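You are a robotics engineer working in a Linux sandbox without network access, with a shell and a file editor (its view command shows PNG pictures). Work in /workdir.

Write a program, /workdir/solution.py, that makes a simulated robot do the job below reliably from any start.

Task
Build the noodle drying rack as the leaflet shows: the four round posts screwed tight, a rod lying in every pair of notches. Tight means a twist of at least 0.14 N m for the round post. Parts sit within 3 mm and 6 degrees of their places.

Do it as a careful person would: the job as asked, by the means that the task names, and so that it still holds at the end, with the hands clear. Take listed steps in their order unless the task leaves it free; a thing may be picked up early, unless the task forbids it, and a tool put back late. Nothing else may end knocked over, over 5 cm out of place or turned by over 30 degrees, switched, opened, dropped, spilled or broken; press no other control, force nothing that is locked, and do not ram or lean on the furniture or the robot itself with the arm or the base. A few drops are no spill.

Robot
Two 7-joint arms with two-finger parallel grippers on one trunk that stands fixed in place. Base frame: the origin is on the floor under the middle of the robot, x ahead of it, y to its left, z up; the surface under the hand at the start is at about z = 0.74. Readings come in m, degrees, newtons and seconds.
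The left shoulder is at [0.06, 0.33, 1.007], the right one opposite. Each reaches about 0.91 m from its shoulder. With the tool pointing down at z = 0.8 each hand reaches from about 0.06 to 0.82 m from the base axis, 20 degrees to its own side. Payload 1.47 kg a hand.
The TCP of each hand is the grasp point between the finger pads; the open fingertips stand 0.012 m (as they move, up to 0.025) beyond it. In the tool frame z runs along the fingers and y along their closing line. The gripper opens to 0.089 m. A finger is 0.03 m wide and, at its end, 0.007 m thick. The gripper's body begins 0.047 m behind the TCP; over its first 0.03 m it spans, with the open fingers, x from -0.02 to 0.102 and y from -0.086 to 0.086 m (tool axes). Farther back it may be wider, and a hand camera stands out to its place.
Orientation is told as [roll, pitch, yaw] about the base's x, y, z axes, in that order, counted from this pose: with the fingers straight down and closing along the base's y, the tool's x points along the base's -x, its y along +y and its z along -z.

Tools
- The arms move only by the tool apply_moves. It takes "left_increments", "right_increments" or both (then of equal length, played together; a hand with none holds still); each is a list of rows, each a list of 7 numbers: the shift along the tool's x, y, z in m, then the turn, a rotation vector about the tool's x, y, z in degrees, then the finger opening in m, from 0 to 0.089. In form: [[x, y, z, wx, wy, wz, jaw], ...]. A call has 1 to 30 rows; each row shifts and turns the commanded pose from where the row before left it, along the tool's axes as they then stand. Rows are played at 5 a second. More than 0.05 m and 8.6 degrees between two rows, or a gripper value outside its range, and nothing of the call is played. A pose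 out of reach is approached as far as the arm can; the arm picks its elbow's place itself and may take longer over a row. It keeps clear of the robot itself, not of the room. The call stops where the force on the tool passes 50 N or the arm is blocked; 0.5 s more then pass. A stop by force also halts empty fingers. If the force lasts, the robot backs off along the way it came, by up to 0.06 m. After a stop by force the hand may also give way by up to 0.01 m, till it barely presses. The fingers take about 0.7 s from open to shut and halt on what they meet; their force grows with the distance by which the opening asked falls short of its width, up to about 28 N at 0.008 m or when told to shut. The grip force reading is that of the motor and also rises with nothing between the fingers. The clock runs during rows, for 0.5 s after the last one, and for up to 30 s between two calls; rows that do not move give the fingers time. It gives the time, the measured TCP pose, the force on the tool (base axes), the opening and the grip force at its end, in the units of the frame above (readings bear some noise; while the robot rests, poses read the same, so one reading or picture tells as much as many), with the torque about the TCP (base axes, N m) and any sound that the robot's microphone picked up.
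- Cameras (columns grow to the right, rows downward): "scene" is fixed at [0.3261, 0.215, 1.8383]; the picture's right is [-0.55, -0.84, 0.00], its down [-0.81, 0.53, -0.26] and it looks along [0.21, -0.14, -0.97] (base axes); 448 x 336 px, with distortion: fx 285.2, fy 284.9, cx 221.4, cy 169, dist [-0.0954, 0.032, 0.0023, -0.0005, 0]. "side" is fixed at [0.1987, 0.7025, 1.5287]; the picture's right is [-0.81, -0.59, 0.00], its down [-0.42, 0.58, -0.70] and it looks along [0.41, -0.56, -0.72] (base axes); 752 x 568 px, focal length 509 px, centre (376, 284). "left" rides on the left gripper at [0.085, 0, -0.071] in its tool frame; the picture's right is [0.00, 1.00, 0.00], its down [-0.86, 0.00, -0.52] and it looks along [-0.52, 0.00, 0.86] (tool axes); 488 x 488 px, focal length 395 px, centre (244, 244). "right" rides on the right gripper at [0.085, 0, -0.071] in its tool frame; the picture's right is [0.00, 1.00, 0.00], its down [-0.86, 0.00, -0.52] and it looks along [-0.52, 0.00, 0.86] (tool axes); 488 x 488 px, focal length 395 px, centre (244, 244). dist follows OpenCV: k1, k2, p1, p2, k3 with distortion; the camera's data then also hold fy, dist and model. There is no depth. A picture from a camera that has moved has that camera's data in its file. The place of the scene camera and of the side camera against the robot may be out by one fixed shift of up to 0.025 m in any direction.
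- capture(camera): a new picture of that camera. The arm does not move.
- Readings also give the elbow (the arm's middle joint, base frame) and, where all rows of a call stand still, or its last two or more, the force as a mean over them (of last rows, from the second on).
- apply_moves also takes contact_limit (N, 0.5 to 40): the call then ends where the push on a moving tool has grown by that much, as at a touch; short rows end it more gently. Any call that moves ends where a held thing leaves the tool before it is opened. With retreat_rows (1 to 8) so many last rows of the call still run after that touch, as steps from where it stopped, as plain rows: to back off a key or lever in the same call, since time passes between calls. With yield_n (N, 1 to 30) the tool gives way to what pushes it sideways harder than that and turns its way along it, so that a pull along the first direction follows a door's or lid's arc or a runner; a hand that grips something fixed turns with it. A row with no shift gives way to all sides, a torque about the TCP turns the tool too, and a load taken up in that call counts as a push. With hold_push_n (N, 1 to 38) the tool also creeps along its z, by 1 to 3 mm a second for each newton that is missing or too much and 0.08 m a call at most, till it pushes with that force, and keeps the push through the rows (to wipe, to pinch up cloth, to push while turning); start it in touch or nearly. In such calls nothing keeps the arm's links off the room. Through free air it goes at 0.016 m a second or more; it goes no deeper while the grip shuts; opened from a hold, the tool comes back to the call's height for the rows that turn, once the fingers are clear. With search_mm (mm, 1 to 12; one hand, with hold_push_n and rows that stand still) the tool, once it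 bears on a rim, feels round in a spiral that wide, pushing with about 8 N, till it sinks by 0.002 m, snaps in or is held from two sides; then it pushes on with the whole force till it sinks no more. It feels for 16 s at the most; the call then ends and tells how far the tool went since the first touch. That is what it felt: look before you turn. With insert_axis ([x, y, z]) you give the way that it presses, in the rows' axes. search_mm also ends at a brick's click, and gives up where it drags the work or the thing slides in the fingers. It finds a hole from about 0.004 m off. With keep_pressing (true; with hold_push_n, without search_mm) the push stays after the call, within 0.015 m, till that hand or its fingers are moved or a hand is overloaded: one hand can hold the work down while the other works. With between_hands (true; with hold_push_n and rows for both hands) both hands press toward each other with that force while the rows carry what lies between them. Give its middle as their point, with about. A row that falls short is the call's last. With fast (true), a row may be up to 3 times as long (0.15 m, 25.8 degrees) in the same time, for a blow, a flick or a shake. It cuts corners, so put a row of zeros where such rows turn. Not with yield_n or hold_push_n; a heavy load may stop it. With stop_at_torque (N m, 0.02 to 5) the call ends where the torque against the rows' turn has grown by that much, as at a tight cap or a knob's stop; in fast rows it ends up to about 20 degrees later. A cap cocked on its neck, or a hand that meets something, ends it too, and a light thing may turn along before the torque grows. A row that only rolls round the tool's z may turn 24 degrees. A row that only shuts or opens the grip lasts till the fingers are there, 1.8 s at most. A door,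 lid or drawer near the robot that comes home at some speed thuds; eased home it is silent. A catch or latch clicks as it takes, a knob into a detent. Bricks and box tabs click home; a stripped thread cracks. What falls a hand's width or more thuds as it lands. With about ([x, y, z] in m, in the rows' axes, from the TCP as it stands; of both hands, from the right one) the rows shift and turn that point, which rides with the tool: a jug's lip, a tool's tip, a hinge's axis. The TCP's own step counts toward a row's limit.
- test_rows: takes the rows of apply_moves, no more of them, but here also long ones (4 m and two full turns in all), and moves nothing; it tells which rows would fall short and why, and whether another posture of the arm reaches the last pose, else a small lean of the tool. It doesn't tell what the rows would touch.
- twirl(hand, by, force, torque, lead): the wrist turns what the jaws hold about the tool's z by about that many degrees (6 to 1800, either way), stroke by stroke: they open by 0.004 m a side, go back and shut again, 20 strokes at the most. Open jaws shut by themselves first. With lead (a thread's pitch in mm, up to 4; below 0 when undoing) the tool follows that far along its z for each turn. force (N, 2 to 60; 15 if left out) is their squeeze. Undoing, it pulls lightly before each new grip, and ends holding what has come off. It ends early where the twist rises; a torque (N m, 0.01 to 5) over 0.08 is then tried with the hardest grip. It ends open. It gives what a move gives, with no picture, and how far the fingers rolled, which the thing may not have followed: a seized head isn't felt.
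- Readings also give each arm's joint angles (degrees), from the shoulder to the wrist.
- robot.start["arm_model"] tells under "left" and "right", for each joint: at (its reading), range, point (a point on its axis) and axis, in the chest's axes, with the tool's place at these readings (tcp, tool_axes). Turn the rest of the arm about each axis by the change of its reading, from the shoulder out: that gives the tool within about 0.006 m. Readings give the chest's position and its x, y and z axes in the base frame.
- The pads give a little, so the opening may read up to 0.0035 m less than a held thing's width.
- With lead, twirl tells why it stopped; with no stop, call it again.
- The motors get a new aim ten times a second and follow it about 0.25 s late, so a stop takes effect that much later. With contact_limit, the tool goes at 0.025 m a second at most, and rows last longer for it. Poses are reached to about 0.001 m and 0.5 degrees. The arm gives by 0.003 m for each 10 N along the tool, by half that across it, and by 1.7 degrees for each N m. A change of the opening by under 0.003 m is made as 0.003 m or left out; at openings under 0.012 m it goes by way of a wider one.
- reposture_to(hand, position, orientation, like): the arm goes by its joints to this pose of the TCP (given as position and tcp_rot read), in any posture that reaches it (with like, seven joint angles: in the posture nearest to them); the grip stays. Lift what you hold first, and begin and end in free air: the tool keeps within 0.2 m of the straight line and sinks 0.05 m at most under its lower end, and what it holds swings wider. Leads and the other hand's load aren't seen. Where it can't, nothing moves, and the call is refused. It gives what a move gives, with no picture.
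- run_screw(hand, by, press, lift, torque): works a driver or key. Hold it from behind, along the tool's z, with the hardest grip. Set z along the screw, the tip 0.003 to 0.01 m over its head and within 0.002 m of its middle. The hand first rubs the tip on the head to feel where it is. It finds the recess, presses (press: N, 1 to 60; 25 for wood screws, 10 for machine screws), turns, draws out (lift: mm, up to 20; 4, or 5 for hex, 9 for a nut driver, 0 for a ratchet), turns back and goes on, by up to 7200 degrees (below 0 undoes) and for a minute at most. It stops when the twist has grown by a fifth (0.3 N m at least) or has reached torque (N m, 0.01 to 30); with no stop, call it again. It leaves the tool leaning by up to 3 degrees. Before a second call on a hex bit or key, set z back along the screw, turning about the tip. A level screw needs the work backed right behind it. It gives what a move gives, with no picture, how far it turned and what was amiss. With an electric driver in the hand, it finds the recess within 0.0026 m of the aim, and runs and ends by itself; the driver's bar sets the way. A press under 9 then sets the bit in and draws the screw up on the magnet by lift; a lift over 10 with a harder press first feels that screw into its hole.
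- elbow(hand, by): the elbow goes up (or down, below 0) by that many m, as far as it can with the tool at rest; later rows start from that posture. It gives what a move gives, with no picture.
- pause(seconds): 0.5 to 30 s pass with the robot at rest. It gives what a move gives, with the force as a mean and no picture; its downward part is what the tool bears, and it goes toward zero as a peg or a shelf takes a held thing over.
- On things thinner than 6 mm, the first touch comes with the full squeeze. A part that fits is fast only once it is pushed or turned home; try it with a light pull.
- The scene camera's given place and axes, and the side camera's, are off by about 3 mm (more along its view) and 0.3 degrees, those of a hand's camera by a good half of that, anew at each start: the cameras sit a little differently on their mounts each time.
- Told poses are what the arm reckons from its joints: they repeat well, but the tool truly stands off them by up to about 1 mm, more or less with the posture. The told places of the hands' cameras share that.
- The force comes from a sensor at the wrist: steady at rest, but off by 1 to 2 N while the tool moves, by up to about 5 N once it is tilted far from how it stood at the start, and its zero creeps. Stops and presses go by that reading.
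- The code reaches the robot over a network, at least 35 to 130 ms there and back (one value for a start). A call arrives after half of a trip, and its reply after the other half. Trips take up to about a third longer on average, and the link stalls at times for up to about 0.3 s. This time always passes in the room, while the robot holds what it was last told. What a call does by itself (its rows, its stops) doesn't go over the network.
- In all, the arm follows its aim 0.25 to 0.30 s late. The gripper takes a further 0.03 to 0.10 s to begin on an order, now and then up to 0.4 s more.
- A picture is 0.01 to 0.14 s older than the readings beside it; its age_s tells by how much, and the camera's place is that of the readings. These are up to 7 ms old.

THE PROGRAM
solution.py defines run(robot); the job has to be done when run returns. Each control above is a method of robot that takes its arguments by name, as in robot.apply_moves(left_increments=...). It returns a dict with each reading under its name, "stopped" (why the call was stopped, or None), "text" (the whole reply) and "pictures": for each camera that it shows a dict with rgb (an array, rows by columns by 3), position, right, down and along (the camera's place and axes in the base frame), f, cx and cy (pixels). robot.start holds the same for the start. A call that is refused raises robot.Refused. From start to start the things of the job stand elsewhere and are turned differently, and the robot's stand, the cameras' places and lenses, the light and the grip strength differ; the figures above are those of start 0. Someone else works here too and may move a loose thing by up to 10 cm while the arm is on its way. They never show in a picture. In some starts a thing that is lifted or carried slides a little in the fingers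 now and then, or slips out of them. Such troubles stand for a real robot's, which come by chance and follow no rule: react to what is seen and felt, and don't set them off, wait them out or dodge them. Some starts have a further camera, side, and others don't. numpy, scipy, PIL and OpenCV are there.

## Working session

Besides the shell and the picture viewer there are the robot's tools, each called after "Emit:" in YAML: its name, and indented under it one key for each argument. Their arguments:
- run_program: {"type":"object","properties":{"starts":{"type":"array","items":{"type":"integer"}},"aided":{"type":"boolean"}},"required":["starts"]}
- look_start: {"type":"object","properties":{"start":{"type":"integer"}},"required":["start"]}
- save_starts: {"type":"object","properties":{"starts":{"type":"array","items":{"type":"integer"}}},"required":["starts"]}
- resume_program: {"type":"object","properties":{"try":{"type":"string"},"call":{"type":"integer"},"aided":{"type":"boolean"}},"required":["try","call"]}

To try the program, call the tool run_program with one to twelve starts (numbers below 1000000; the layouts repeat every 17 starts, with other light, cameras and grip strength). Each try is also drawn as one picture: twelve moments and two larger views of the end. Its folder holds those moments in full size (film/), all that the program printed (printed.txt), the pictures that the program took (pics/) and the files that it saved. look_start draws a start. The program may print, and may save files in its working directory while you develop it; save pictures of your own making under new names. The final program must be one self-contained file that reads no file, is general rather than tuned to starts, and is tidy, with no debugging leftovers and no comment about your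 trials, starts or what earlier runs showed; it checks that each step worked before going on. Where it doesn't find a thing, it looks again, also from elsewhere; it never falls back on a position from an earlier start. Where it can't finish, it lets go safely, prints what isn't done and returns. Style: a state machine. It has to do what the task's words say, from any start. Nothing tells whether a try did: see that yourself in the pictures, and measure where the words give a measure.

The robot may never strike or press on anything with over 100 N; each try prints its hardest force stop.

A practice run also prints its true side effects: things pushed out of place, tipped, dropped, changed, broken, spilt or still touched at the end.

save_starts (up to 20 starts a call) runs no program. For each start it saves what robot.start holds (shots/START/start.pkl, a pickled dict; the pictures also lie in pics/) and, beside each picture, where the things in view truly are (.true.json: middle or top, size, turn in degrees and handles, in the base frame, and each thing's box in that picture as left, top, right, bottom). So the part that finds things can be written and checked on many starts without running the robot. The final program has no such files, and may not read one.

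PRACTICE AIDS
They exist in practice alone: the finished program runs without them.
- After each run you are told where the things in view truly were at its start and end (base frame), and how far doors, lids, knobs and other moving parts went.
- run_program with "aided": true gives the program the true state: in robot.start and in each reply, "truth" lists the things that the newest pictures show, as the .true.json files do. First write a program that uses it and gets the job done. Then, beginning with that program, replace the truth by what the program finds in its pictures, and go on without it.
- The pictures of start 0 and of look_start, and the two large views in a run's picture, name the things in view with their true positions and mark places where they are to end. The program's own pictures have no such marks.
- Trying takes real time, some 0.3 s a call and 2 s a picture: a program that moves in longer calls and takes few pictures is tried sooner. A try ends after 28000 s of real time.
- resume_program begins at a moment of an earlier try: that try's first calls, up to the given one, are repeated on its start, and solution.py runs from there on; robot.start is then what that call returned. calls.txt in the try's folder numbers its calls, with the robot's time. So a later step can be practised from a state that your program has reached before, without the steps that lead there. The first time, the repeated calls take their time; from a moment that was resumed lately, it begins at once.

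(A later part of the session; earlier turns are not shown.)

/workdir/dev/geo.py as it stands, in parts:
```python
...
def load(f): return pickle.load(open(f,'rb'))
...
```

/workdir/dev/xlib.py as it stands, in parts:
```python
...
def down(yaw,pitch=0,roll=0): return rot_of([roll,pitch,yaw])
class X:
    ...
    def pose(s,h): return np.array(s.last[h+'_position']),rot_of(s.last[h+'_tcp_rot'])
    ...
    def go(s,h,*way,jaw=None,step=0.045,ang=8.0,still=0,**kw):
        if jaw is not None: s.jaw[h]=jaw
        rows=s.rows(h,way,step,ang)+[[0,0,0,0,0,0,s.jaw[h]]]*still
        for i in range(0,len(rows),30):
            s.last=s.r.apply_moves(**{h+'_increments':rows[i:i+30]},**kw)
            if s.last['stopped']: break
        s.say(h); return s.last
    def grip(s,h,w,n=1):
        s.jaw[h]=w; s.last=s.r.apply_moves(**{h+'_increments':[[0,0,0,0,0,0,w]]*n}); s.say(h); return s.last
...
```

View /workdir/v/a.png

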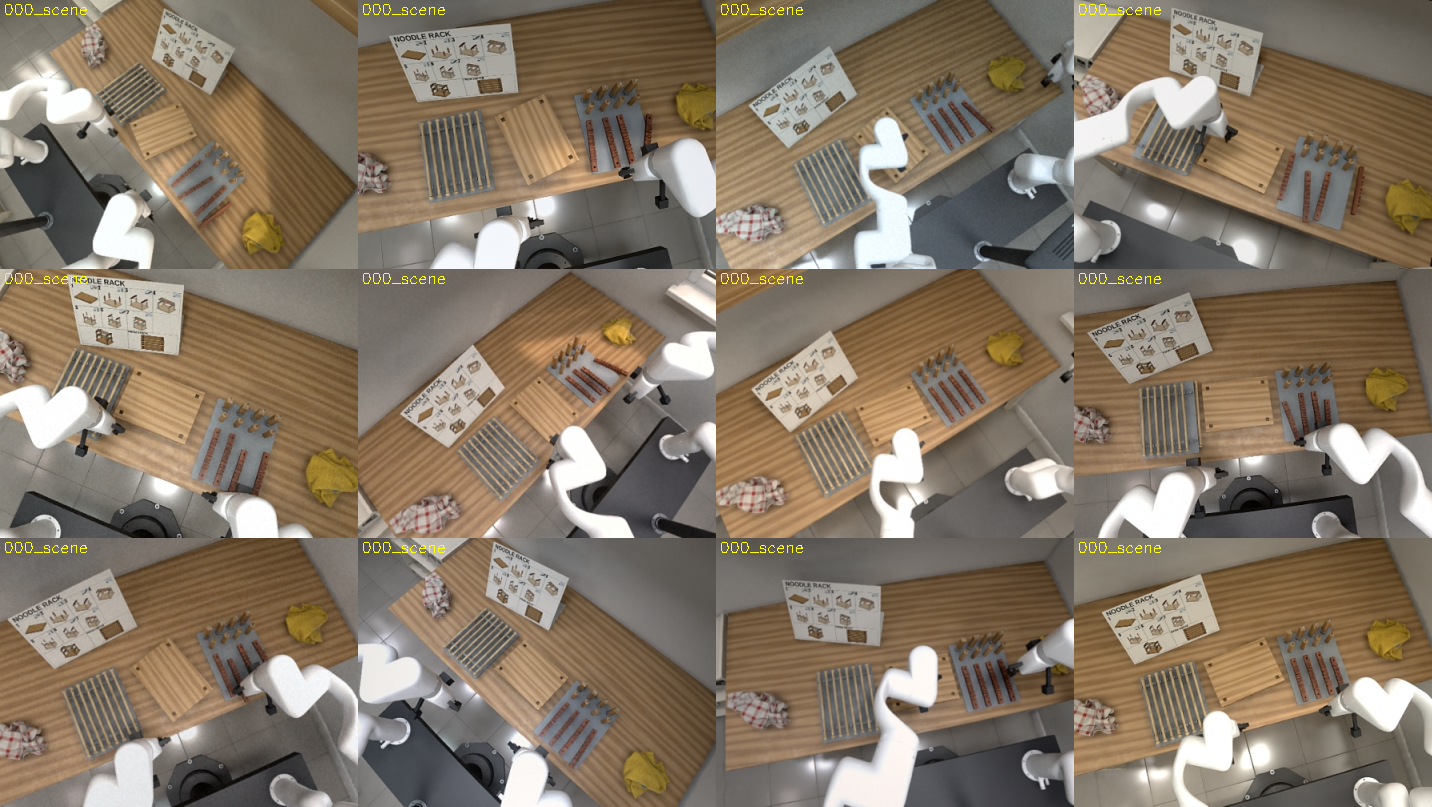

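```bash
cd /workdir; cat > dev/reach.py <<'EOF'
import json,glob,numpy as np,pickle
SH={'L':np.array([.06,.33,1.007]),'R':np.array([.06,-.33,1.007])}
def ext(h,p,z):
    d=np.array(p)-0.247*z-SH[h]; a=d@z; return np.hypot(a,np.linalg.norm(d-a*z)-0.076)
def mint(h,p,lim=0.635,dirs=None):
    u=np.array(p)-SH[h]; u[2]=0; u/=np.linalg.norm(u)
    for t in range(0,91,5):
        for v in ([u] if dirs is None else dirs):
            z=v*np.sin(np.radians(t))-np.array([0,0,np.cos(np.radians(t))])
            if ext(h,p,z)<lim: return t
    return 99
for s in range(17):
    T={}
    for f in glob.glob(f'shots/{s}/pics/*.true.json'):
        J=json.load(open(f)); J=J if isinstance(J,list) else J.get('things',J)
        for t in J: T[(t['name'],tuple(t['centre']))]=t
    T=list(T.values())
    b=[t for t in T if 'base' in t['name']][0]; a=np.radians(b['yaw']); ex=np.array([np.cos(a),np.sin(a),0]); ey=np.array([-ex[1],ex[0],0]); c=np.array(b['centre']); c[2]=0
    sq=[t['centre'] for t in T if 'square' in t['name']]
    out=f"{s:2d} base {c[0]:.2f},{c[1]:+.2f},{b['yaw']:5.0f} sqx {sq[0][0]:.2f} pickR "+','.join(str(mint('R',[q[0],q[1],0.88])) for q in sorted(sq))+' | '
    for i in (-1,1):
        for j in (-1,1):
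            p=c+i*.125*ex+j*.085*ey
            out+=f"({p[0]:.2f},{p[1]:+.2f}) sq R{mint('R',p+[0,0,.87])} rd R{mint('R',p+[0,0,.99])} L{mint('L',p+[0,0,.99])}  "
    out+='| rail '
    for i in (-1,1):
        p=c+i*.125*ex+[0,0,1.02]; out+=f"R{mint('R',p,dirs=[ey,-ey])} L{mint('L',p,dirs=[ey,-ey])}  "
    print(out)
EOF
python dev/reach.py; python -c "
import pickle;d=pickle.load(open('/workdir/shots/0/start.pkl','rb'));print(d.keys());print(d['arm_model']['right'])"
```

```text
 0 base 0.56,+0.05,  -99 sqx 0.64 pickR 0,0,0,0 | (0.49,+0.18) sq R0 rd R5 L0  (0.66,+0.16) sq R20 rd R25 L0  (0.45,-0.06) sq R0 rd R0 L0  (0.62,-0.09) sq R0 rd R0 L10  | rail R25 L0  R0 L0  
 1 base 0.66,-0.04,  164 sqx 0.79 pickR 15,10,10,10 | (0.80,+0.01) sq R30 rd R35 L35  (0.75,-0.15) sq R5 rd R10 L45  (0.56,+0.08) sq R0 rd R0 L0  (0.51,-0.08) sq R0 rd R0 L0  | rail R40 L99  R0 L0  
 2 base 0.67,-0.06, -165 sqx 0.79 pickR 15,10,10,10 | (0.77,+0.05) sq R30 rd R35 L25  (0.81,-0.11) sq R20 rd R30 L55  (0.53,-0.01) sq R0 rd R0 L0  (0.57,-0.18) sq R0 rd R0 L15  | rail R99 L65  R0 L0  
 3 base 0.58,-0.02,  -91 sqx 0.69 pickR 0,0,0,0 | (0.50,+0.11) sq R0 rd R0 L0  (0.67,+0.10) sq R10 rd R20 L0  (0.49,-0.14) sq R0 rd R0 L0  (0.66,-0.15) sq R0 rd R0 L25  | rail R10 L0  R0 L15  
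 4 base 0.52,+0.09,   11 sqx 0.64 pickR 0,0,0,0 | (0.41,-0.01) sq R0 rd R0 L0  (0.38,+0.15) sq R0 rd R0 L0  (0.66,+0.03) sq R0 rd R10 L0  (0.62,+0.20) sq R20 rd R25 L0  | rail R0 L0  R40 L0  
 5 base 0.55,-0.05,  -95 sqx 0.69 pickR 0,0,0,0 | (0.47,+0.08) sq R0 rd R0 L0  (0.64,+0.07) sq R5 rd R10 L0  (0.45,-0.17) sq R0 rd R0 L0  (0.62,-0.18) sq R0 rd R0 L20  | rail R0 L0  R0 L15  
 6 base 0.59,+0.09,  -85 sqx 0.69 pickR 0,0,0,0 | (0.50,+0.21) sq R0 rd R10 L0  (0.67,+0.22) sq R30 rd R35 L0  (0.52,-0.04) sq R0 rd R0 L0  (0.69,-0.03) sq R0 rd R10 L15  | rail R30 L0  R0 L0  
 7 base 0.66,+0.11,  -91 sqx 0.74 pickR 0,0,0,5 | (0.58,+0.23) sq R15 rd R25 L0  (0.75,+0.23) sq R99 rd R65 L10  (0.57,-0.02) sq R0 rd R0 L0  (0.74,-0.02) sq R15 rd R20 L25  | rail R60 L0  R5 L10  
 8 base 0.66,+0.09,  -80 sqx 0.74 pickR 0,0,0,5 | (0.55,+0.20) sq R10 rd R15 L0  (0.72,+0.23) sq R50 rd R50 L5  (0.60,-0.05) sq R0 rd R0 L0  (0.77,-0.02) sq R20 rd R25 L30  | rail R40 L0  R10 L20  
 9 base 0.66,-0.02,   -1 sqx 0.79 pickR 10,10,10,10 | (0.53,-0.10) sq R0 rd R0 L0  (0.53,+0.07) sq R0 rd R0 L0  (0.78,-0.11) sq R15 rd R20 L45  (0.78,+0.06) sq R35 rd R40 L25  | rail R0 L0  R99 L99  
10 base 0.69,+0.04,  -92 sqx 0.79 pickR 10,10,10,15 | (0.61,+0.17) sq R10 rd R20 L0  (0.78,+0.16) sq R55 rd R55 L20  (0.60,-0.08) sq R0 rd R0 L5  (0.77,-0.09) sq R15 rd R20 L40  | rail R45 L5  R5 L25  
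11 base 0.63,+0.04,  -74 sqx 0.79 pickR 10,10,10,15 | (0.52,+0.14) sq R0 rd R0 L0  (0.68,+0.19) sq R30 rd R35 L0  (0.58,-0.10) sq R0 rd R0 L5  (0.75,-0.05) sq R10 rd R20 L30  | rail R20 L0  R5 L25  
12 base 0.63,-0.02,  -96 sqx 0.74 pickR 0,0,0,0 | (0.56,+0.12) sq R0 rd R5 L0  (0.73,+0.10) sq R25 rd R30 L10  (0.53,-0.13) sq R0 rd R0 L0  (0.70,-0.15) sq R0 rd R0 L30  | rail R25 L0  R0 L20  
13 base 0.52,+0.07,  -91 sqx 0.64 pickR 0,0,0,0 | (0.44,+0.20) sq R0 rd R0 L0  (0.61,+0.19) sq R15 rd R20 L0  (0.43,-0.05) sq R0 rd R0 L0  (0.60,-0.06) sq R0 rd R0 L0  | rail R15 L0  R0 L0  
14 base 0.70,+0.04,  -81 sqx 0.79 pickR 10,10,10,15 | (0.60,+0.15) sq R5 rd R15 L0  (0.76,+0.18) sq R50 rd R50 L15  (0.63,-0.10) sq R0 rd R0 L15  (0.80,-0.07) sq R20 rd R30 L45  | rail R35 L0  R10 L40  
15 base 0.64,-0.01,  -90 sqx 0.74 pickR 0,0,0,0 | (0.55,+0.12) sq R0 rd R0 L0  (0.72,+0.12) sq R25 rd R30 L10  (0.55,-0.14) sq R0 rd R0 L5  (0.72,-0.14) sq R0 rd R5 L35  | rail R20 L0  R0 L25  
16 base 0.67,-0.07, -163 sqx 0.79 pickR 15,10,10,10 | (0.77,+0.05) sq R25 rd R30 L20  (0.82,-0.11) sq R20 rd R30 L55  (0.53,-0.02) sq R0 rd R0 L0  (0.58,-0.19) sq R0 rd R0 L15  | rail R99 L60  R0 L5  
dict_keys(['stopped', 'text', 'time_s', 'left_position', 'left_tcp_rot', 'left_ft_force', 'left_ft_torque', 'left_width', 'left_grip_force', 'left_joint angles', 'left_elbow', 'right_position', 'right_tcp_rot', 'right_ft_force', 'right_ft_torque', 'right_width', 'right_grip_force', 'right_joint angles', 'right_elbow', 'chest position', 'chest axes', 'pictures', 'arm_model'])
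{'at': [82.22, -21.35, -70.6, 118.13, -21.33, 70.58, -159.7], 'range': [[-175.0, 175.0], [-116.0, 118.0], [-175.0, 175.0], [-3.0, 181.0], [-175.0, 175.0], [-95.0, 178.0], [-175.0, 175.0]], 'point': [[0.06, -0.33, 0.0], [0.06, -0.33, 0.0], [0.0456, -0.4357, 0.2729], [0.0968, -0.4263, 0.2792], [0.432, -0.3321, 0.2335], [0.432, -0.3321, 0.2335], [0.5033, -0.3057, 0.1365]], 'axis': [[0.0, 0.0, 1.0], [-0.9908, 0.1353, 0.0], [-0.0493, -0.3607, 0.9314], [-0.2102, 0.9154, 0.3433], [0.8843, 0.3278, -0.3324], [-0.3474, 0.9377, 0.0003], [0.0, 0.0003, -1.0]], 'slides': [False, False, False, False, False, False, False], 'tcp': [0.5033, -0.3057, -0.0133], 'tool_axes': [[-1.0, -0.0006, 0.0], [-0.0006, 1.0, 0.0003], [0.0, 0.0003, -1.0]]}
```

```bash
cd /workdir; cat > dev/e9.py <<'EOF'
def run(robot):
    x=X(robot)
    log=open('log.txt','w')
    def P(*a): print(*a,file=log,flush=True)
    def say(h):
        L=x.last; b=[t for t in L.get('truth',[]) if 'base' in t['name']]
        P(L['time_s'],L[h+'_position'],L[h+'_tcp_rot'],'F',L[h+'_ft_force'],'T',L[h+'_ft_torque'],'w',L[h+'_width'],[round(a) for a in L[h+'_joint angles']],(L['stopped'] or '')[:50],[(t['centre'],t['yaw']) for t in b],[l for l in L['text'].split('\n') if not l.startswith(('left','right','chest','time_s','stopped','truth'))])
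    x.say=say
    T=robot.start['truth']
    b=[t for t in T if 'base' in t['name']][0]; sq=max([t for t in T if 'square' in t['name']],key=lambda t:t['centre'][1])
    a=np.radians(b['yaw']); ex=np.array([np.cos(a),np.sin(a),0]); ey=np.array([-ex[1],ex[0],0]); c=np.array(b['centre']); c[2]=0
    hole=c-0.125*ex-0.085*ey; p=np.array(sq['centre']); p[2]=0; Z=lambda z:np.array([0,0,z])
    x.go('left',([0.35,0.45,1.15],down(90)))
    x.go('right',([0.5,-0.35,1.1],down(-90)),([0.55,-0.3,1.05],down(-180,15)),(p+Z(0.93),None),jaw=0.045,still=2)
    for k in range(3): x.go('right',(p+Z(0.93),down(-180,15)),still=1)
    x.go('right',(p+Z(0.86),down(-180,15)),step=0.02,still=1); x.grip('right',0.0)
    x.go('right',(p+Z(0.90),None),step=0.02,still=1)
    D=down(-180+b['yaw'],15)
    x.go('right',(p+[0,0.1,0.91],None),(hole+Z(0.91),D),still=2)
    for k in range(3): x.go('right',(hole+Z(0.89),D),still=1)
    x.go('right',(hole+Z(0.858),D),step=0.003,contact_limit=4)
    if x.pose('right')[0][2]>0.868:
        ax=x.pose('right')[1].T@[0,0,-1]
        x.last=robot.apply_moves(right_increments=[[0,0,0,0,0,0,0]]*5,hold_push_n=8,search_mm=4,insert_axis=[float(v) for v in ax]); say('right')
    x.grip('right',0.04)
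    q=x.pose('right')[0]; q[2]=0.93; x.go('right',(q,None),(q,down(-180+b['yaw'])))
    q[2]=0.84; x.go('right',(q,down(-180+b['yaw'])),step=0.02,still=1); x.grip('right',0.0)
    yaw=-180+b['yaw']
    P('translate -x')
    for k in range(4):
        q=q+[-0.01,0,0]; x.go('right',(q,down(yaw)),step=0.005)
    P('rotate about centre')
    cc=c+[-0.04,0,0]
    for k in range(9):
        r=Rot.from_euler('z',-5,degrees=True).as_matrix(); q=cc+r@(q-cc); yaw-=5
        x.go('right',(q,down(yaw)),step=0.005,ang=2)
    P('translate -x')
    for k in range(4):
        q=q+[-0.01,0,0]; x.go('right',(q,down(yaw)),step=0.005)
    x.grip('right',0.045); x.go('right',(q+Z(0.15),None))
EOF
cat dev/xlib.py dev/e9.py > solution.py
```

```text
(no output)
```

Emit:
run_program:
  starts: [9]
  aided: true

```text
start 9: the program ran to its end; ended at 59 s after 37 calls; force stops 1, the hardest at 50 N; side effects: none; picture: runs/013_start9/film.png
truly, at the start (base frame, m): noodle rack base middle [0.658, -0.021, 0.753], turned -1.0 degrees; square post middle [0.793, -0.24, 0.817], turned -90.0 degrees; square post middle [0.793, -0.3, 0.817], turned -90.0 degrees; square post middle [0.793, -0.36, 0.817], turned -90.0 degrees; square post middle [0.793, -0.42, 0.817], turned -90.0 degrees; notched rail middle [0.598, -0.24, 0.76], turned -90.0 degrees; notched rail middle [0.598, -0.3, 0.76], turned -90.0 degrees; notched rail middle [0.575, -0.346, 0.76], turned -88.0 degrees; notched rail middle [0.565, -0.466, 0.76], turned -71.0 degrees; drying rod middle [0.655, 0.422, 0.762], turned 0.0 degrees; drying rod middle [0.655, 0.39, 0.762], turned 0.0 degrees; drying rod middle [0.655, 0.358, 0.762], turned 0.0 degrees; drying rod middle [0.655, 0.326,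 0.762], turned 0.0 degrees; drying rod middle [0.655, 0.294, 0.762], turned 0.0 degrees; drying rod middle [0.655, 0.262, 0.762], turned 0.0 degrees; drying rod middle [0.655, 0.23, 0.762], turned 0.0 degrees
truly, at the end (base frame, m): noodle rack base middle [0.608, -0.031, 0.755], turned -42.0 degrees; square post middle [0.45, -0.01, 0.826], turned -132.0 degrees; square post middle [0.793, -0.3, 0.817], turned -90.0 degrees; square post middle [0.793, -0.36, 0.817], turned -90.0 degrees; square post middle [0.793, -0.42, 0.817], turned -90.0 degrees; notched rail middle [0.598, -0.24, 0.76], turned -90.0 degrees; notched rail middle [0.598, -0.3, 0.76], turned -90.0 degrees; notched rail middle [0.575, -0.346, 0.76], turned -88.0 degrees; notched rail middle [0.565, -0.466, 0.76], turned -71.0 degrees; drying rod middle [0.655, 0.422, 0.762], turned 0.0 degrees; drying rod middle [0.655, 0.39, 0.762], turned 0.0 degrees; drying rod middle [0.655, 0.358, 0.762], turned 0.0 degrees; drying rod middle [0.655, 0.326, 0.762], turned 0.0 degrees; drying rod middle [0.655, 0.294, 0.762], turned 0.0 degrees; drying rod middle [0.655, 0.262, 0.762], turned 0.0 degrees; drying rod middle [0.655, 0.23, 0.762], turned 0.0 degrees
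```

```bash
cd /workdir; cat runs/013_start9/log.txt | cut -c1-330
```

```text
3.0 [0.3504, 0.4496, 1.1499] [-0.2, 0.1, 89.9] F [0.0, 0.4, -0.1] T [-0.05, -0.01, 0.0] w 0.0888 [10, -32, -21, 114, -11, 96, -100]  [([0.658, -0.021, 0.753], -1.0)] []
11.0 [0.7923, -0.2396, 0.9307] [-0.2, 15.0, 179.9] F [0.3, -0.2, 0.2] T [0.04, 0.05, 0.01] w 0.0448 [24, 51, -31, 58, 26, 62, -3]  [([0.658, -0.021, 0.753], -1.0)] []
12.0 [0.7937, -0.2401, 0.9292] [-0.2, 15.0, 179.9] F [-0.1, -0.1, 0.2] T [0.03, -0.01, 0.0] w 0.0444 [24, 51, -31, 57, 26, 62, -3]  [([0.658, -0.021, 0.753], -1.0)] []
13.1 [0.7928, -0.2402, 0.9308] [0.6, 15.0, -179.9] F [0.1, 0.0, 0.1] T [0.01, 0.03, 0.0] w 0.0444 [24, 51, -32, 57, 25, 62, -3]  [([0.658, -0.021, 0.753], -1.0)] []
14.1 [0.7926, -0.24, 0.9296] [-0.2, 15.0, -179.6] F [0.0, 0.1, 0.3] T [0.01, 0.02, 0.0] w 0.0448 [24, 51, -31, 58, 26, 62, -4]  [([0.658, -0.021, 0.753], -1.0)] []
15.8 [0.7933, -0.2398, 0.8604] [-0.2, 15.0, 179.9] F [0.1, 0.0, 0.1] T [0.0, 0.02, 0.0] w 0.0448 [24, 54, -29, 64, 27, 53, -4]  [([0.658, -0.021, 0.753], -1.0)] []
16.8 [0.7932, -0.2398, 0.8601] [-0.2, 15.0, 179.9] F [0.0, 0.0, 0.0] T [0.03, -0.01, 0.01] w 0.022 [24, 54, -29, 64, 27, 53, -4]  [([0.658, -0.021, 0.753], -1.0)] []
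18.1 [0.7927, -0.2404, 0.9] [-0.1, 15.0, 179.9] F [0.3, -0.1, -0.1] T [0.03, 0.06, 0.01] w 0.022 [24, 52, -30, 61, 25, 58, -4]  [([0.658, -0.021, 0.753], -1.0)] []
21.0 [0.5318, -0.1022, 0.9095] [0.1, 14.8, 179.0] F [0.3, 0.1, -0.3] T [0.01, 0.05, 0.0] w 0.022 [73, 8, -46, 124, -2, 37, 30]  [([0.658, -0.021, 0.753], -1.0)] []
22.0 [0.5321, -0.1041, 0.891] [0.3, 15.3, 179.0] F [0.0, 0.2, 0.1] T [-0.02, 0.03, 0.0] w 0.022 [75, 11, -48, 126, 1, 34, 28]  [([0.658, -0.021, 0.753], -1.0)] []
23.1 [0.5318, -0.1035, 0.8897] [-0.1, 14.9, 178.9] F [0.2, -0.1, 0.0] T [0.02, 0.04, 0.0] w 0.022 [74, 11, -48, 126, 2, 34, 28]  [([0.658, -0.021, 0.753], -1.0)] []
24.1 [0.5318, -0.1035, 0.8898] [-0.1, 14.9, 178.9] F [0.1, 0.1, 0.1] T [0.01, 0.03, 0.0] w 0.022 [74, 11, -48, 126, 2, 34, 28]  [([0.658, -0.021, 0.753], -1.0)] []
27.0 [0.5315, -0.1037, 0.8637] [-0.1, 15.0, 178.9] F [0.4, 0.1, 1.1] T [-0.01, -0.03, 0.0] w 0.022 [72, 14, -45, 127, 6, 29, 25] stopped in row 11 (right hand): the force on the t [([0.658, -0.021, 0.753], -1.0)] []
28.1 [0.5314, -0.1037, 0.8637] [-0.1, 15.0, 178.9] F [0.3, 0.2, 0.3] T [-0.01, 0.06, -0.01] w 0.04 [72, 14, -45, 127, 6, 29, 25]  [([0.658, -0.021, 0.753], -1.0)] []
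29.9 [0.5305, -0.1036, 0.9298] [0.1, 0.3, 178.9] F [0.2, 0.0, 0.1] T [0.0, 0.03, 0.01] w 0.04 [67, 16, -45, 109, 13, 60, 18]  [([0.658, -0.021, 0.753], -1.0)] []
31.7 [0.5323, -0.1036, 0.8423] [0.0, 0.2, 179.4] F [0.4, 0.2, 4.2] T [0.01, 0.03, 0.0] w 0.04 [64, 25, -42, 114, 21, 49, 12]  [([0.658, -0.021, 0.753], -1.0)] []
33.0 [0.532, -0.1033, 0.8423] [-0.4, 0.0, 179.4] F [0.5, 0.1, 4.1] T [-0.02, 0.02, 0.0] w 0.022 [64, 25, -41, 114, 22, 49, 11]  [([0.658, -0.021, 0.753], -1.0)] []
translate -x
34.2 [0.5279, -0.1037, 0.8426] [-0.4, 1.6, 178.7] F [9.1, 1.5, 4.2] T [0.06, -0.68, 0.01] w 0.022 [66, 23, -42, 116, 21, 47, 13]  [([0.657, -0.022, 0.753], -1.0)] []
35.7 [0.5119, -0.1027, 0.8424] [0.1, 0.1, 178.9] F [9.2, 1.9, 7.3] T [0.22, -0.64, -0.07] w 0.022 [67, 21, -42, 118, 19, 48, 14]  [([0.643, -0.026, 0.753], -3.0)] []
37.0 [0.5041, -0.1032, 0.8425] [-0.1, 0.7, 178.7] F [12.3, 2.1, 9.1] T [0.23, -0.84, -0.12] w 0.022 [68, 20, -43, 120, 18, 46, 16]  [([0.641, -0.027, 0.753], -4.0)] []
38.2 [0.493, -0.1037, 0.8426] [-0.2, -0.2, 178.7] F [13.7, 1.7, 12.6] T [0.21, -0.77, -0.35] w 0.022 [69, 18, -43, 122, 17, 46, 16]  [([0.636, -0.029, 0.753], -4.0)] []
rotate about centre
39.5 [0.4835, -0.0976, 0.8423] [1.2, -0.3, 174.1] F [7.0, -6.6, 22.4] T [-0.42, -0.43, -0.01] w 0.022 [72, 18, -44, 122, 16, 47, 24]  [([0.633, -0.029, 0.753], -5.0)] []
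40.9 [0.4798, -0.0877, 0.8422] [1.8, -0.2, 169.4] F [6.9, -17.7, 28.9] T [-1.17, -0.22, 0.47] w 0.022 [73, 18, -44, 122, 16, 47, 30]  [([0.632, -0.027, 0.753], -8.0)] []
42.6 [0.4731, -0.0681, 0.8421] [0.2, -0.5, 164.0] F [2.9, -18.2, 32.6] T [-1.22, -0.03, 0.28] w 0.0224 [76, 19, -46, 121, 19, 47, 35]  [([0.632, -0.021, 0.753], -13.0)] []
43.9 [0.4712, -0.0582, 0.842] [0.5, -0.1, 159.0] F [1.8, -23.0, 37.8] T [-1.45, 0.23, 0.53] w 0.0224 [77, 20, -46, 120, 20, 48, 41]  [([0.633, -0.022, 0.753], -17.0)] []
45.5 [0.4686, -0.0466, 0.8426] [0.8, -0.7, 155.0] F [-0.6, -1.6, 3.7] T [0.06, 0.42, 0.28] w 0.0224 [78, 21, -46, 119, 20, 49, 45] stopped in row 4 (right hand): the force on the to [([0.633, -0.025, 0.753], -22.0)] ['stops so far: 1, the hardest at 50 N']
46.9 [0.4692, -0.0327, 0.8427] [0.5, 0.0, 149.3] F [-1.8, -6.9, 11.0] T [-0.36, 0.52, 0.53] w 0.0228 [79, 23, -46, 117, 21, 49, 52]  [([0.635, -0.021, 0.753], -25.0)] ['stops so far: 1, the hardest at 50 N']
48.4 [0.4681, -0.0161, 0.8427] [-0.2, 0.5, 143.7] F [-1.4, -7.7, 14.3] T [-0.43, 0.45, 0.48] w 0.0236 [80, 24, -46, 116, 22, 49, 58]  [([0.635, -0.016, 0.753], -30.0)] ['stops so far: 1, the hardest at 50 N']
49.6 [0.4691, -0.0047, 0.8423] [0.3, 0.4, 139.2] F [-1.9, -11.2, 19.7] T [-0.55, 0.58, 0.63] w 0.024 [80, 26, -45, 113, 24, 50, 63]  [([0.635, -0.013, 0.753], -32.0)] ['stops so far: 1, the hardest at 50 N']
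50.9 [0.4702, 0.0083, 0.8423] [0.7, 0.0, 134.3] F [-4.6, -15.1, 25.1] T [-0.85, 0.74, 0.71] w 0.0248 [80, 28, -45, 110, 25, 52, 68]  [([0.635, -0.01, 0.753], -35.0)] ['stops so far: 1, the hardest at 50 N']
translate -x
52.1 [0.4657, 0.01, 0.8415] [-1.2, 0.3, 133.4] F [3.2, -14.4, 25.6] T [-0.8, 0.37, 0.7] w 0.0248 [82, 27, -46, 113, 25, 49, 69]  [([0.634, -0.012, 0.753], -36.0)] ['stops so far: 1, the hardest at 50 N']
53.6 [0.4534, 0.0175, 0.8403] [-2.2, -0.4, 133.9] F [11.4, -2.9, 18.0] T [0.12, -0.32, 0.52] w 0.024 [83, 25, -45, 116, 25, 47, 70]  [([0.633, -0.011, 0.763], -36.0)] ['stops so far: 1, the hardest at 50 N']
55.0 [0.4383, 0.0152, 0.841] [-1.5, -0.9, 134.2] F [12.4, 3.8, 15.9] T [0.83, -0.35, 0.29] w 0.0232 [86, 24, -47, 118, 25, 47, 70]  [([0.617, -0.023, 0.758], -40.0)] ['stops so far: 1, the hardest at 50 N']
56.1 [0.43, 0.0117, 0.8414] [0.1, -0.2, 133.9] F [11.2, 5.5, 17.2] T [0.88, -0.4, 0.34] w 0.0244 [88, 23, -48, 118, 23, 48, 72]  [([0.608, -0.031, 0.755], -42.0)] ['stops so far: 1, the hardest at 50 N']
57.1 [0.4256, 0.0078, 0.841] [1.9, 0.3, 133.7] F [1.0, -2.2, 25.2] T [0.07, 0.03, 0.11] w 0.0448 [88, 23, -48, 118, 22, 51, 74]  [([0.608, -0.031, 0.755], -42.0)] ['stops so far: 1, the hardest at 50 N']
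58.6 [0.4256, 0.0095, 0.9762] [3.0, 0.6, 133.7] F [0.0, 0.1, 0.2] T [0.01, -0.01, 0.01] w 0.0448 [91, 12, -52, 106, 9, 70, 82]  [([0.608, -0.031, 0.755], -42.0)] ['stops so far: 1, the hardest at 50 N']
```

```bash
mkdir -p /workdir/src; cd /workdir; cat > src/a_head.py <<'EOF'
"""Builds the noodle drying rack with two arms and their hand cameras.

The job is a state machine (see Builder).  Parts are found and measured by fitting
edge models to the pictures; each one is picked, carried, set in place by feel and
then checked by eye.  Lengths are in metres, angles in degrees, poses are 4 x 4 matrices.
"""
import itertools
from collections import namedtuple

import cv2
import numpy as np
from scipy.spatial.transform import Rotation


# ---------------------------------------------------------------- geometry

X, Y, Z = np.eye(3)
FINGERS_DOWN = np.diag([-1.0, 1.0, -1.0])


def turn(axis, degrees=1.0):
    """Rotation matrix about `axis`, by its length times `degrees`."""
    return cv2.Rodrigues(np.radians(np.asarray(axis, float) * degrees))[0]


def pose(position=(0, 0, 0), rotation=None):
    result = np.eye(4)
    result[:3, 3] = position
    if rotation is not None:
        result[:3, :3] = rotation
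    return result


def inverse(a):
    return pose(-a[:3, :3].T @ a[:3, 3], a[:3, :3].T)


def shifted(a, by):
    return pose(a[:3, 3] + by, a[:3, :3])


def carried(a, points):
    """Points given in frame `a`, expressed in that frame's parent."""
    return np.asarray(points, float) @ a[:3, :3].T + a[:3, 3]


def rotation_vector(rotation):
    return Rotation.from_matrix(rotation).as_rotvec(degrees=True)


def length(v):
    return np.linalg.norm(v, axis=-1)


def unit(v):
    return v / np.maximum(length(v), 1e-12)[..., None]


def wrapped(angle, period=360.0):
    return (angle + period / 2) % period - period / 2


def heading(v):
    return np.degrees(np.arctan2(v[1], v[0]))


def toward(angle):
    return np.array([np.cos(np.radians(angle)), np.sin(np.radians(angle)), 0.0])


def angle_between(a, b):
    return np.degrees(np.arccos(np.clip(unit(a) @ unit(b), -1.0, 1.0)))


def hand_rotation(yaw, lean=(0.0, 0.0)):
    """Tool axes for fingers turned by `yaw` and leaning by the horizontal vector `lean`."""
    return turn([lean[1], -lean[0], 0.0]) @ turn(Z, yaw) @ FINGERS_DOWN


def yaw_and_lean(rotation):
    fingers = rotation[:, 2]
    lean = unit(fingers[:2]) * angle_between(fingers, -Z)
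    upright = turn([-lean[1], lean[0], 0.0]) @ rotation @ FINGERS_DOWN
    return heading(upright[:, 0]), lean

EOF
cat > src/d_arm.py <<'EOF'

# ---------------------------------------------------------------- arms

SHOULDERS = {"left": np.array([0.06, 0.33, 1.007]), "right": np.array([0.06, -0.33, 1.007])}
JAW_OPEN = 0.089
MAX_ROWS = 30


class Halted(Exception):
    """A move that should have gone through free air was stopped."""


class Arm:
    """One arm: moves in straight lines and keeps its latest readings."""

    def __init__(self, robot, name):
        self.robot, self.name = robot, name
        self.reading = robot.start
        self.jaw = min(self.read("width"), JAW_OPEN)
        self.side = 1 if name == "left" else -1
        self.shoulder = SHOULDERS[name]

    def read(self, key):
        return self.reading[f"{self.name}_{key}"]

    @property
    def pose(self):
        attitude = Rotation.from_euler("xyz", self.read("tcp_rot"), degrees=True).as_matrix()
        return pose(self.read("position"), attitude @ FINGERS_DOWN)

    def bearing(self, point):
        return heading(np.asarray(point) - self.shoulder)

    def stretch(self, tool):
        """Distance from the shoulder to the wrist when the tool stands at `tool`."""
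        fingers = tool[:3, 2]
        reach = tool[:3, 3] - 0.247 * fingers - self.shoulder
        along = reach @ fingers
        return np.hypot(along, length(reach - along * fingers) - 0.076)

    def wrist_turn(self, tool):
        """How far the last joint is from the middle of its range, roughly."""
        yaw, _ = yaw_and_lean(tool[:3, :3])
        return wrapped(yaw - self.bearing(tool[:3, 3] - 0.247 * tool[:3, 2]) - 180.0)

    def path(self, start, goals, step, sweep):
        """Poses from `start` through `goals`; the hand turns the way its last joint allows."""
        poses = []
        wound = self.side * self.read("joint angles")[6]
        wound += wrapped(self.wrist_turn(start) - wound)
        for goal in goals:
            (yaw0, lean0), (yaw1, lean1) = yaw_and_lean(start[:3, :3]), yaw_and_lean(goal[:3, :3])
            spin = wrapped(yaw1 - yaw0)
            if abs(wound - self.wrist_turn(goal)) > 20.0:
                spin += 360.0 * round((self.wrist_turn(goal) - wound - spin) / 360.0)
            shift = goal[:3, 3] - start[:3, 3]
            count = int(np.ceil(max(length(shift) / step, (abs(spin) + length(lean1 - lean0)) / sweep, 1.0)))
            for part in np.arange(1, count + 1) / count:
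                poses.append(pose(start[:3, 3] + part * shift,
                                  hand_rotation(yaw0 + part * spin, lean0 + part * (lean1 - lean0))))
            start, wound = goal, self.wrist_turn(goal)
        return poses

    def rows(self, start, poses, jaws=None):
        """Increments through `poses`, rounded as the robot rounds them so that no error builds up."""
        rows = []
        for goal, jaw in zip(poses, jaws or itertools.repeat(self.jaw)):
            change = inverse(start) @ goal
            shift, spin = np.round(change[:3, 3], 4), np.round(rotation_vector(change[:3, :3]), 1)
            rows.append([*shift.tolist(), *spin.tolist(), round(float(jaw), 4)])
            start = start @ pose(shift, turn(spin))
        return rows

    def play(self, rows, **options):
        """Plays rows; returns why they were stopped, or None."""
        size = int(np.ceil(len(rows) / np.ceil(len(rows) / MAX_ROWS)))
        for first in range(0, len(rows), size):
            self.reading = self.robot.apply_moves(**{f"{self.name}_increments": rows[first:first + size]}, **options)
            if self.reading["stopped"]:
                break
        return self.reading["stopped"]

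    def try_move(self, *goals, step=0.035, sweep=7.5, **options):
        start = self.pose
        return self.play(self.rows(start, self.path(start, goals, step, sweep)), **options)

    def move(self, *goals, **options):
        stopped = self.try_move(*goals, **options)
        if stopped:
            raise Halted(stopped)

    def set_jaw(self, opening):
        self.jaw = opening
        self.play(self.rows(np.eye(4), [np.eye(4)]))

    def picture(self):
        return self.robot.capture(camera=self.name)["pictures"][self.name]
EOF
cat > dev/e10.py <<'EOF'

import pickle
CAM=np.array([0.085,0,-0.071])
def run(robot):
    arms={n:Arm(robot,n) for n in('left','right')}
    log=open('log.txt','w'); out=[]
    def view(a,cam,yaw,lean):
        R=hand_rotation(yaw,lean); return pose(np.array(cam)-R@CAM,R)
    def snap(a,tag):
        p=dict(a.picture()); p['tool']=a.pose; p['arm']=a.name; p['tag']=tag; p['width']=a.read('width'); p['q']=a.read('joint angles'); out.append(p)
        print(tag,a.name,a.reading['time_s'],a.read('position'),a.read('tcp_rot'),a.read('joint angles'),file=log,flush=True)
    def park(a): 
        g=view(a,[0.42,0.50*a.side,1.2],180+20*a.side,(15,0)); a.move(shifted(a.pose,[0,0,max(0,1.08-a.pose[2,3])]),g)
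    for a in arms.values(): park(a)
    for a in arms.values():
        for x,y in ((0.48,0.48),(0.72,0.48),(0.72,0.28),(0.48,0.28),(0.48,0.06),(0.72,0.06)):
            c=[x,y*a.side,1.17]; b=a.bearing(c)*0.5
            a.move(view(a,c,180+b,28*toward(b)[:2])); snap(a,'survey')
        b=[t for t in robot.start['truth'] if 'base' in t['name']][0]['centre']
        c=np.array([min(b[0],0.6),b[1]+0.05*a.side,1.05])
        for w in (-100,0,100):
            az=a.bearing(c); a.move(pose(c,hand_rotation(180+az+w))); snap(a,'spin')
        for j in (0.04,0.0):
            a.set_jaw(j); snap(a,'jaw')
        a.jaw=0.089
        park(a)
    pickle.dump(dict(views=out,truth=robot.start['truth'],end=arms['right'].reading['truth']),open('data.pkl','wb'))
EOF
cat src/a_head.py src/d_arm.py dev/e10.py > solution.py
```

```text
(no output)
```

Emit:
run_program:
  starts: [1,5,9]
  aided: true

```text
start 1: the program ran to its end; ended at 86 s after 49 calls; force stops 0; side effects: none; picture: runs/014_start1/film.png
truly, at the start (base frame, m): noodle rack base middle [0.656, -0.035, 0.753], turned 164.0 degrees; square post middle [0.793, -0.29, 0.817], turned -90.0 degrees; square post middle [0.793, -0.35, 0.817], turned -90.0 degrees; square post middle [0.793, -0.41, 0.817], turned -90.0 degrees; square post middle [0.793, -0.47, 0.817], turned -90.0 degrees; notched rail middle [0.598, -0.29, 0.76], turned -90.0 degrees; notched rail middle [0.584, -0.374, 0.76], turned 79.0 degrees; notched rail middle [0.563, -0.541, 0.751], turned 85.0 degrees; notched rail middle [0.598, -0.47, 0.76], turned -90.0 degrees; drying rod middle [0.663, 0.375, 0.762], turned 0.0 degrees; drying rod middle [0.663, 0.343, 0.762], turned 0.0 degrees; drying rod middle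 [0.663, 0.311, 0.762], turned 0.0 degrees; drying rod middle [0.663, 0.279, 0.762], turned 0.0 degrees; drying rod middle [0.663, 0.247, 0.762], turned 0.0 degrees; drying rod middle [0.663, 0.215, 0.762], turned 0.0 degrees; drying rod middle [0.663, 0.183, 0.762], turned 0.0 degrees
truly, at the end (base frame, m): noodle rack base middle [0.656, -0.035, 0.753], turned 164.0 degrees; square post middle [0.793, -0.29, 0.817], turned -90.0 degrees; square post middle [0.793, -0.35, 0.817], turned -90.0 degrees; square post middle [0.793, -0.41, 0.817], turned -90.0 degrees; square post middle [0.793, -0.47, 0.817], turned -90.0 degrees; notched rail middle [0.598, -0.29, 0.76], turned -90.0 degrees; notched rail middle [0.584, -0.374, 0.76], turned 79.0 degrees; notched rail middle [0.563, -0.541, 0.751], turned 85.0 degrees; notched rail middle [0.598, -0.47, 0.76], turned -90.0 degrees; drying rod middle [0.663, 0.375, 0.762], turned 0.0 degrees; drying rod middle [0.663, 0.343, 0.762], turned 0.0 degrees; drying rod middle [0.663, 0.311, 0.762], turned 0.0 degrees; drying rod middle [0.663, 0.279, 0.762], turned 0.0 degrees; drying rod middle [0.663, 0.247, 0.762], turned 0.0 degrees; drying rod middle [0.663, 0.215, 0.762], turned 0.0 degrees; drying rod middle [0.663, 0.183, 0.762], turned 0.0 degrees

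start 5: the program ran to its end; ended at 79 s after 49 calls; force stops 0; side effects: none; picture: runs/014_start5/film.png
truly, at the start (base frame, m): noodle rack base middle [0.547, -0.049, 0.753], turned -95.0 degrees; square post middle [0.693, -0.29, 0.817], turned -90.0 degrees; square post middle [0.693, -0.35, 0.817], turned -90.0 degrees; square post middle [0.693, -0.41, 0.817], turned -90.0 degrees; square post middle [0.693, -0.47, 0.817], turned -90.0 degrees; notched rail middle [0.528, -0.252, 0.76], turned -89.0 degrees; notched rail middle [0.475, -0.351, 0.76], turned 103.0 degrees; notched rail middle [0.498, -0.41, 0.76], turned -90.0 degrees; notched rail middle [0.569, -0.544, 0.751], turned 92.0 degrees; drying rod middle [0.592, 0.411, 0.749], turned -1.0 degrees; drying rod middle [0.555, 0.34, 0.762], turned 0.0 degrees; drying rod middle [0.555, 0.308, 0.762], turned 0.0 degrees; drying rod middle [0.555, 0.276, 0.762], turned 0.0 degrees; drying rod middle [0.555, 0.244, 0.762], turned 0.0 degrees; drying rod middle [0.555, 0.212, 0.762], turned 0.0 degrees; drying rod middle [0.555, 0.18, 0.762], turned 0.0 degrees
truly, at the end (base frame, m): noodle rack base middle [0.547, -0.049, 0.753], turned -95.0 degrees; square post middle [0.693, -0.29, 0.817], turned -90.0 degrees; square post middle [0.693, -0.35, 0.817], turned -90.0 degrees; square post middle [0.693, -0.41, 0.817], turned -90.0 degrees; square post middle [0.693, -0.47, 0.817], turned -90.0 degrees; notched rail middle [0.528, -0.252, 0.76], turned -89.0 degrees; notched rail middle [0.475, -0.351, 0.76], turned 103.0 degrees; notched rail middle [0.498, -0.41, 0.76], turned -90.0 degrees; notched rail middle [0.569, -0.544, 0.751], turned 92.0 degrees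; drying rod middle [0.592, 0.411, 0.749], turned -1.0 degrees; drying rod middle [0.555, 0.34, 0.762], turned 0.0 degrees; drying rod middle [0.555, 0.308, 0.762], turned 0.0 degrees; drying rod middle [0.555, 0.276, 0.762], turned 0.0 degrees; drying rod middle [0.555, 0.244, 0.762], turned 0.0 degrees; drying rod middle [0.555, 0.212, 0.762], turned 0.0 degrees; drying rod middle [0.555, 0.18, 0.762], turned 0.0 degrees

start 9: the program ran to its end; ended at 82 s after 49 calls; force stops 0; side effects: none; picture: runs/014_start9/film.png
truly, at the start (base frame, m): noodle rack base middle [0.658, -0.021, 0.753], turned -1.0 degrees; square post middle [0.793, -0.24, 0.817], turned -90.0 degrees; square post middle [0.793, -0.3, 0.817], turned -90.0 degrees; square post middle [0.793, -0.36, 0.817], turned -90.0 degrees; square post middle [0.793, -0.42, 0.817], turned -90.0 degrees; notched rail middle [0.598, -0.24, 0.76], turned -90.0 degrees; notched rail middle [0.598, -0.3, 0.76], turned -90.0 degrees; notched rail middle [0.575, -0.346, 0.76], turned -88.0 degrees; notched rail middle [0.565, -0.466, 0.76], turned -71.0 degrees; drying rod middle [0.655, 0.422, 0.762], turned 0.0 degrees; drying rod middle [0.655, 0.39, 0.762], turned 0.0 degrees; drying rod middle [0.655, 0.358, 0.762], turned 0.0 degrees; drying rod middle [0.655, 0.326, 0.762], turned 0.0 degrees; drying rod middle [0.655, 0.294, 0.762], turned 0.0 degrees; drying rod middle [0.655, 0.262, 0.762], turned 0.0 degrees; drying rod middle [0.655, 0.23, 0.762], turned 0.0 degrees
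truly, at the end (base frame, m): noodle rack base middle [0.658, -0.021, 0.753], turned -1.0 degrees; square post middle [0.793, -0.24, 0.817], turned -90.0 degrees; square post middle [0.793, -0.3, 0.817], turned -90.0 degrees; square post middle [0.793, -0.36, 0.817], turned -90.0 degrees; square post middle [0.793, -0.42, 0.817], turned -90.0 degrees; notched rail middle [0.598, -0.24, 0.76], turned -90.0 degrees; notched rail middle [0.598, -0.3, 0.76], turned -90.0 degrees; notched rail middle [0.575, -0.346, 0.76], turned -88.0 degrees; notched rail middle [0.565, -0.466, 0.76], turned -71.0 degrees; drying rod middle [0.655, 0.422, 0.762], turned 0.0 degrees; drying rod middle [0.655, 0.39, 0.762], turned 0.0 degrees; drying rod middle [0.655, 0.358, 0.762], turned 0.0 degrees; drying rod middle [0.655, 0.326, 0.762], turned 0.0 degrees; drying rod middle [0.655, 0.294, 0.762], turned 0.0 degrees; drying rod middle [0.655, 0.262, 0.762], turned 0.0 degrees; drying rod middle [0.655, 0.23, 0.762], turned 0.0 degrees
```

```bash
cd /workdir; cat runs/014_start1/log.txt | cut -c1-150; cat > dev/show.py <<'EOF'
import sys,pickle,cv2,numpy as np,os
out,f,cols,scale=sys.argv[1],sys.argv[2],int(sys.argv[3]),float(sys.argv[4])
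V=pickle.load(open(f,'rb'))['views']; idx=[int(i) for i in sys.argv[5:]] or range(len(V))
ims=[]
for i in idx:
    im=cv2.resize(np.ascontiguousarray(V[i]['rgb'][:,:,::-1]),None,fx=scale,fy=scale,interpolation=cv2.INTER_CUBIC if scale>1 else cv2.INTER_AREA)
    cv2.putText(im,f"{i} {V[i].get('tag','')}",(3,14),0,0.5,(0,255,255),1); ims.append(im)
while len(ims)%cols: ims.append(ims[0]*0)
if os.path.exists(out): os.remove(out)
cv2.imwrite(out,np.vstack([np.hstack(ims[i:i+cols]) for i in range(0,len(ims),cols)]))
EOF
python dev/show.py v/a.png runs/014_start1/data.pkl 4 0.75 0 1 2 3 4 5 11 12 13 14 15 18
```

```text
survey left 15.7 [0.4387, 0.4724, 1.0675] [0.2, 27.8, -170.0] [-18.3, -35.2, -4.2, 141.9, 4.9, 46.2, -14.9]
survey left 18.6 [0.6787, 0.4756, 1.0691] [-0.3, 28.1, -173.7] [-13.6, 10.2, -0.7, 98.3, 5.1, 43.7, -10.7]
survey left 21.4 [0.6778, 0.2803, 1.0661] [0.1, 27.9, 177.7] [-1.4, 7.2, 6.6, 102.6, -2.9, 42.4, 4.3]
survey left 24.3 [0.4385, 0.283, 1.0677] [0.1, 27.9, 176.7] [-0.4, -41.2, 6.9, 145.6, 4.6, 47.5, 0.3]
survey left 27.3 [0.4398, 0.0729, 1.0678] [0.0, 28.1, 163.6] [6.3, -26.5, 27.3, 133.2, 5.2, 43.7, 14.8]
survey left 30.4 [0.6783, 0.0665, 1.0682] [0.1, 28.1, 168.9] [2.0, 20.0, 27.7, 87.1, -21.3, 49.1, 25.2]
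spin left 36.0 [0.6002, 0.0155, 1.0492] [0.1, -0.1, 49.7] [6.2, 40.1, 45.9, 55.8, -27.7, 93.4, -87.6]
spin left 39.6 [0.6, 0.0146, 1.0498] [-0.2, -0.1, 149.9] [13.2, 37.0, 31.5, 55.7, -18.5, 91.7, 8.6]
spin left 43.2 [0.6003, 0.0149, 1.05] [0.0, -0.2, -110.3] [22.1, 34.3, 14.2, 56.5, -7.8, 89.9, 103.6]
jaw left 44.5 [0.6004, 0.015, 1.0503] [0.1, -0.2, -110.4] [22.0, 34.3, 14.3, 56.5, -7.8, 89.9, 103.5]
jaw left 45.7 [0.6004, 0.015, 1.0502] [0.1, -0.2, -110.4] [22.0, 34.3, 14.3, 56.5, -7.8, 89.9, 103.5]
survey right 51.2 [0.4384, -0.4728, 1.0675] [-0.1, 27.9, 169.9] [7.2, -39.4, -25.0, 141.7, -17.0, 47.6, 2.1]
survey right 54.1 [0.6785, -0.4753, 1.0691] [-0.1, 27.9, 173.7] [18.2, 12.5, -35.9, 97.6, 16.3, 45.4, -17.7]
survey right 56.9 [0.6789, -0.2822, 1.0661] [0.0, 28.4, -177.8] [31.3, 8.0, -28.2, 102.9, 4.1, 41.7, -0.3]
survey right 59.9 [0.4384, -0.2814, 1.0685] [0.0, 28.0, -176.8] [29.4, -42.7, -16.5, 144.9, -21.4, 50.3, 21.1]
survey right 62.6 [0.4392, -0.0729, 1.0667] [0.2, 27.8, -163.2] [40.6, -23.1, -2.5, 132.8, -15.5, 45.2, 29.9]
survey right 65.5 [0.6785, -0.0677, 1.068] [-0.1, 27.9, -169.0] [35.5, 18.4, -13.0, 87.6, -2.6, 47.2, 14.3]
spin right 69.5 [0.6001, -0.0854, 1.0497] [-0.3, -0.3, 104.5] [39.4, 25.2, -21.3, 71.7, 9.2, 84.5, 94.7]
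spin right 73.9 [0.5999, -0.0841, 1.0493] [0.2, -0.1, -155.9] [28.8, 24.7, -6.0, 70.9, 2.4, 84.7, -1.0]
spin right 77.5 [0.5997, -0.0854, 1.0498] [-0.2, 0.2, -55.4] [20.6, 24.6, 5.2, 70.9, -2.0, 84.8, -99.0]
jaw right 78.9 [0.5995, -0.0855, 1.0502] [-0.1, 0.2, -55.4] [20.6, 24.5, 5.2, 71.0, -2.0, 84.8, -99.0]
jaw right 80.2 [0.5995, -0.0855, 1.0502] [-0.1, 0.2, -55.4] [20.6, 24.5, 5.2, 71.0, -2.0, 84.8, -99.0]
```

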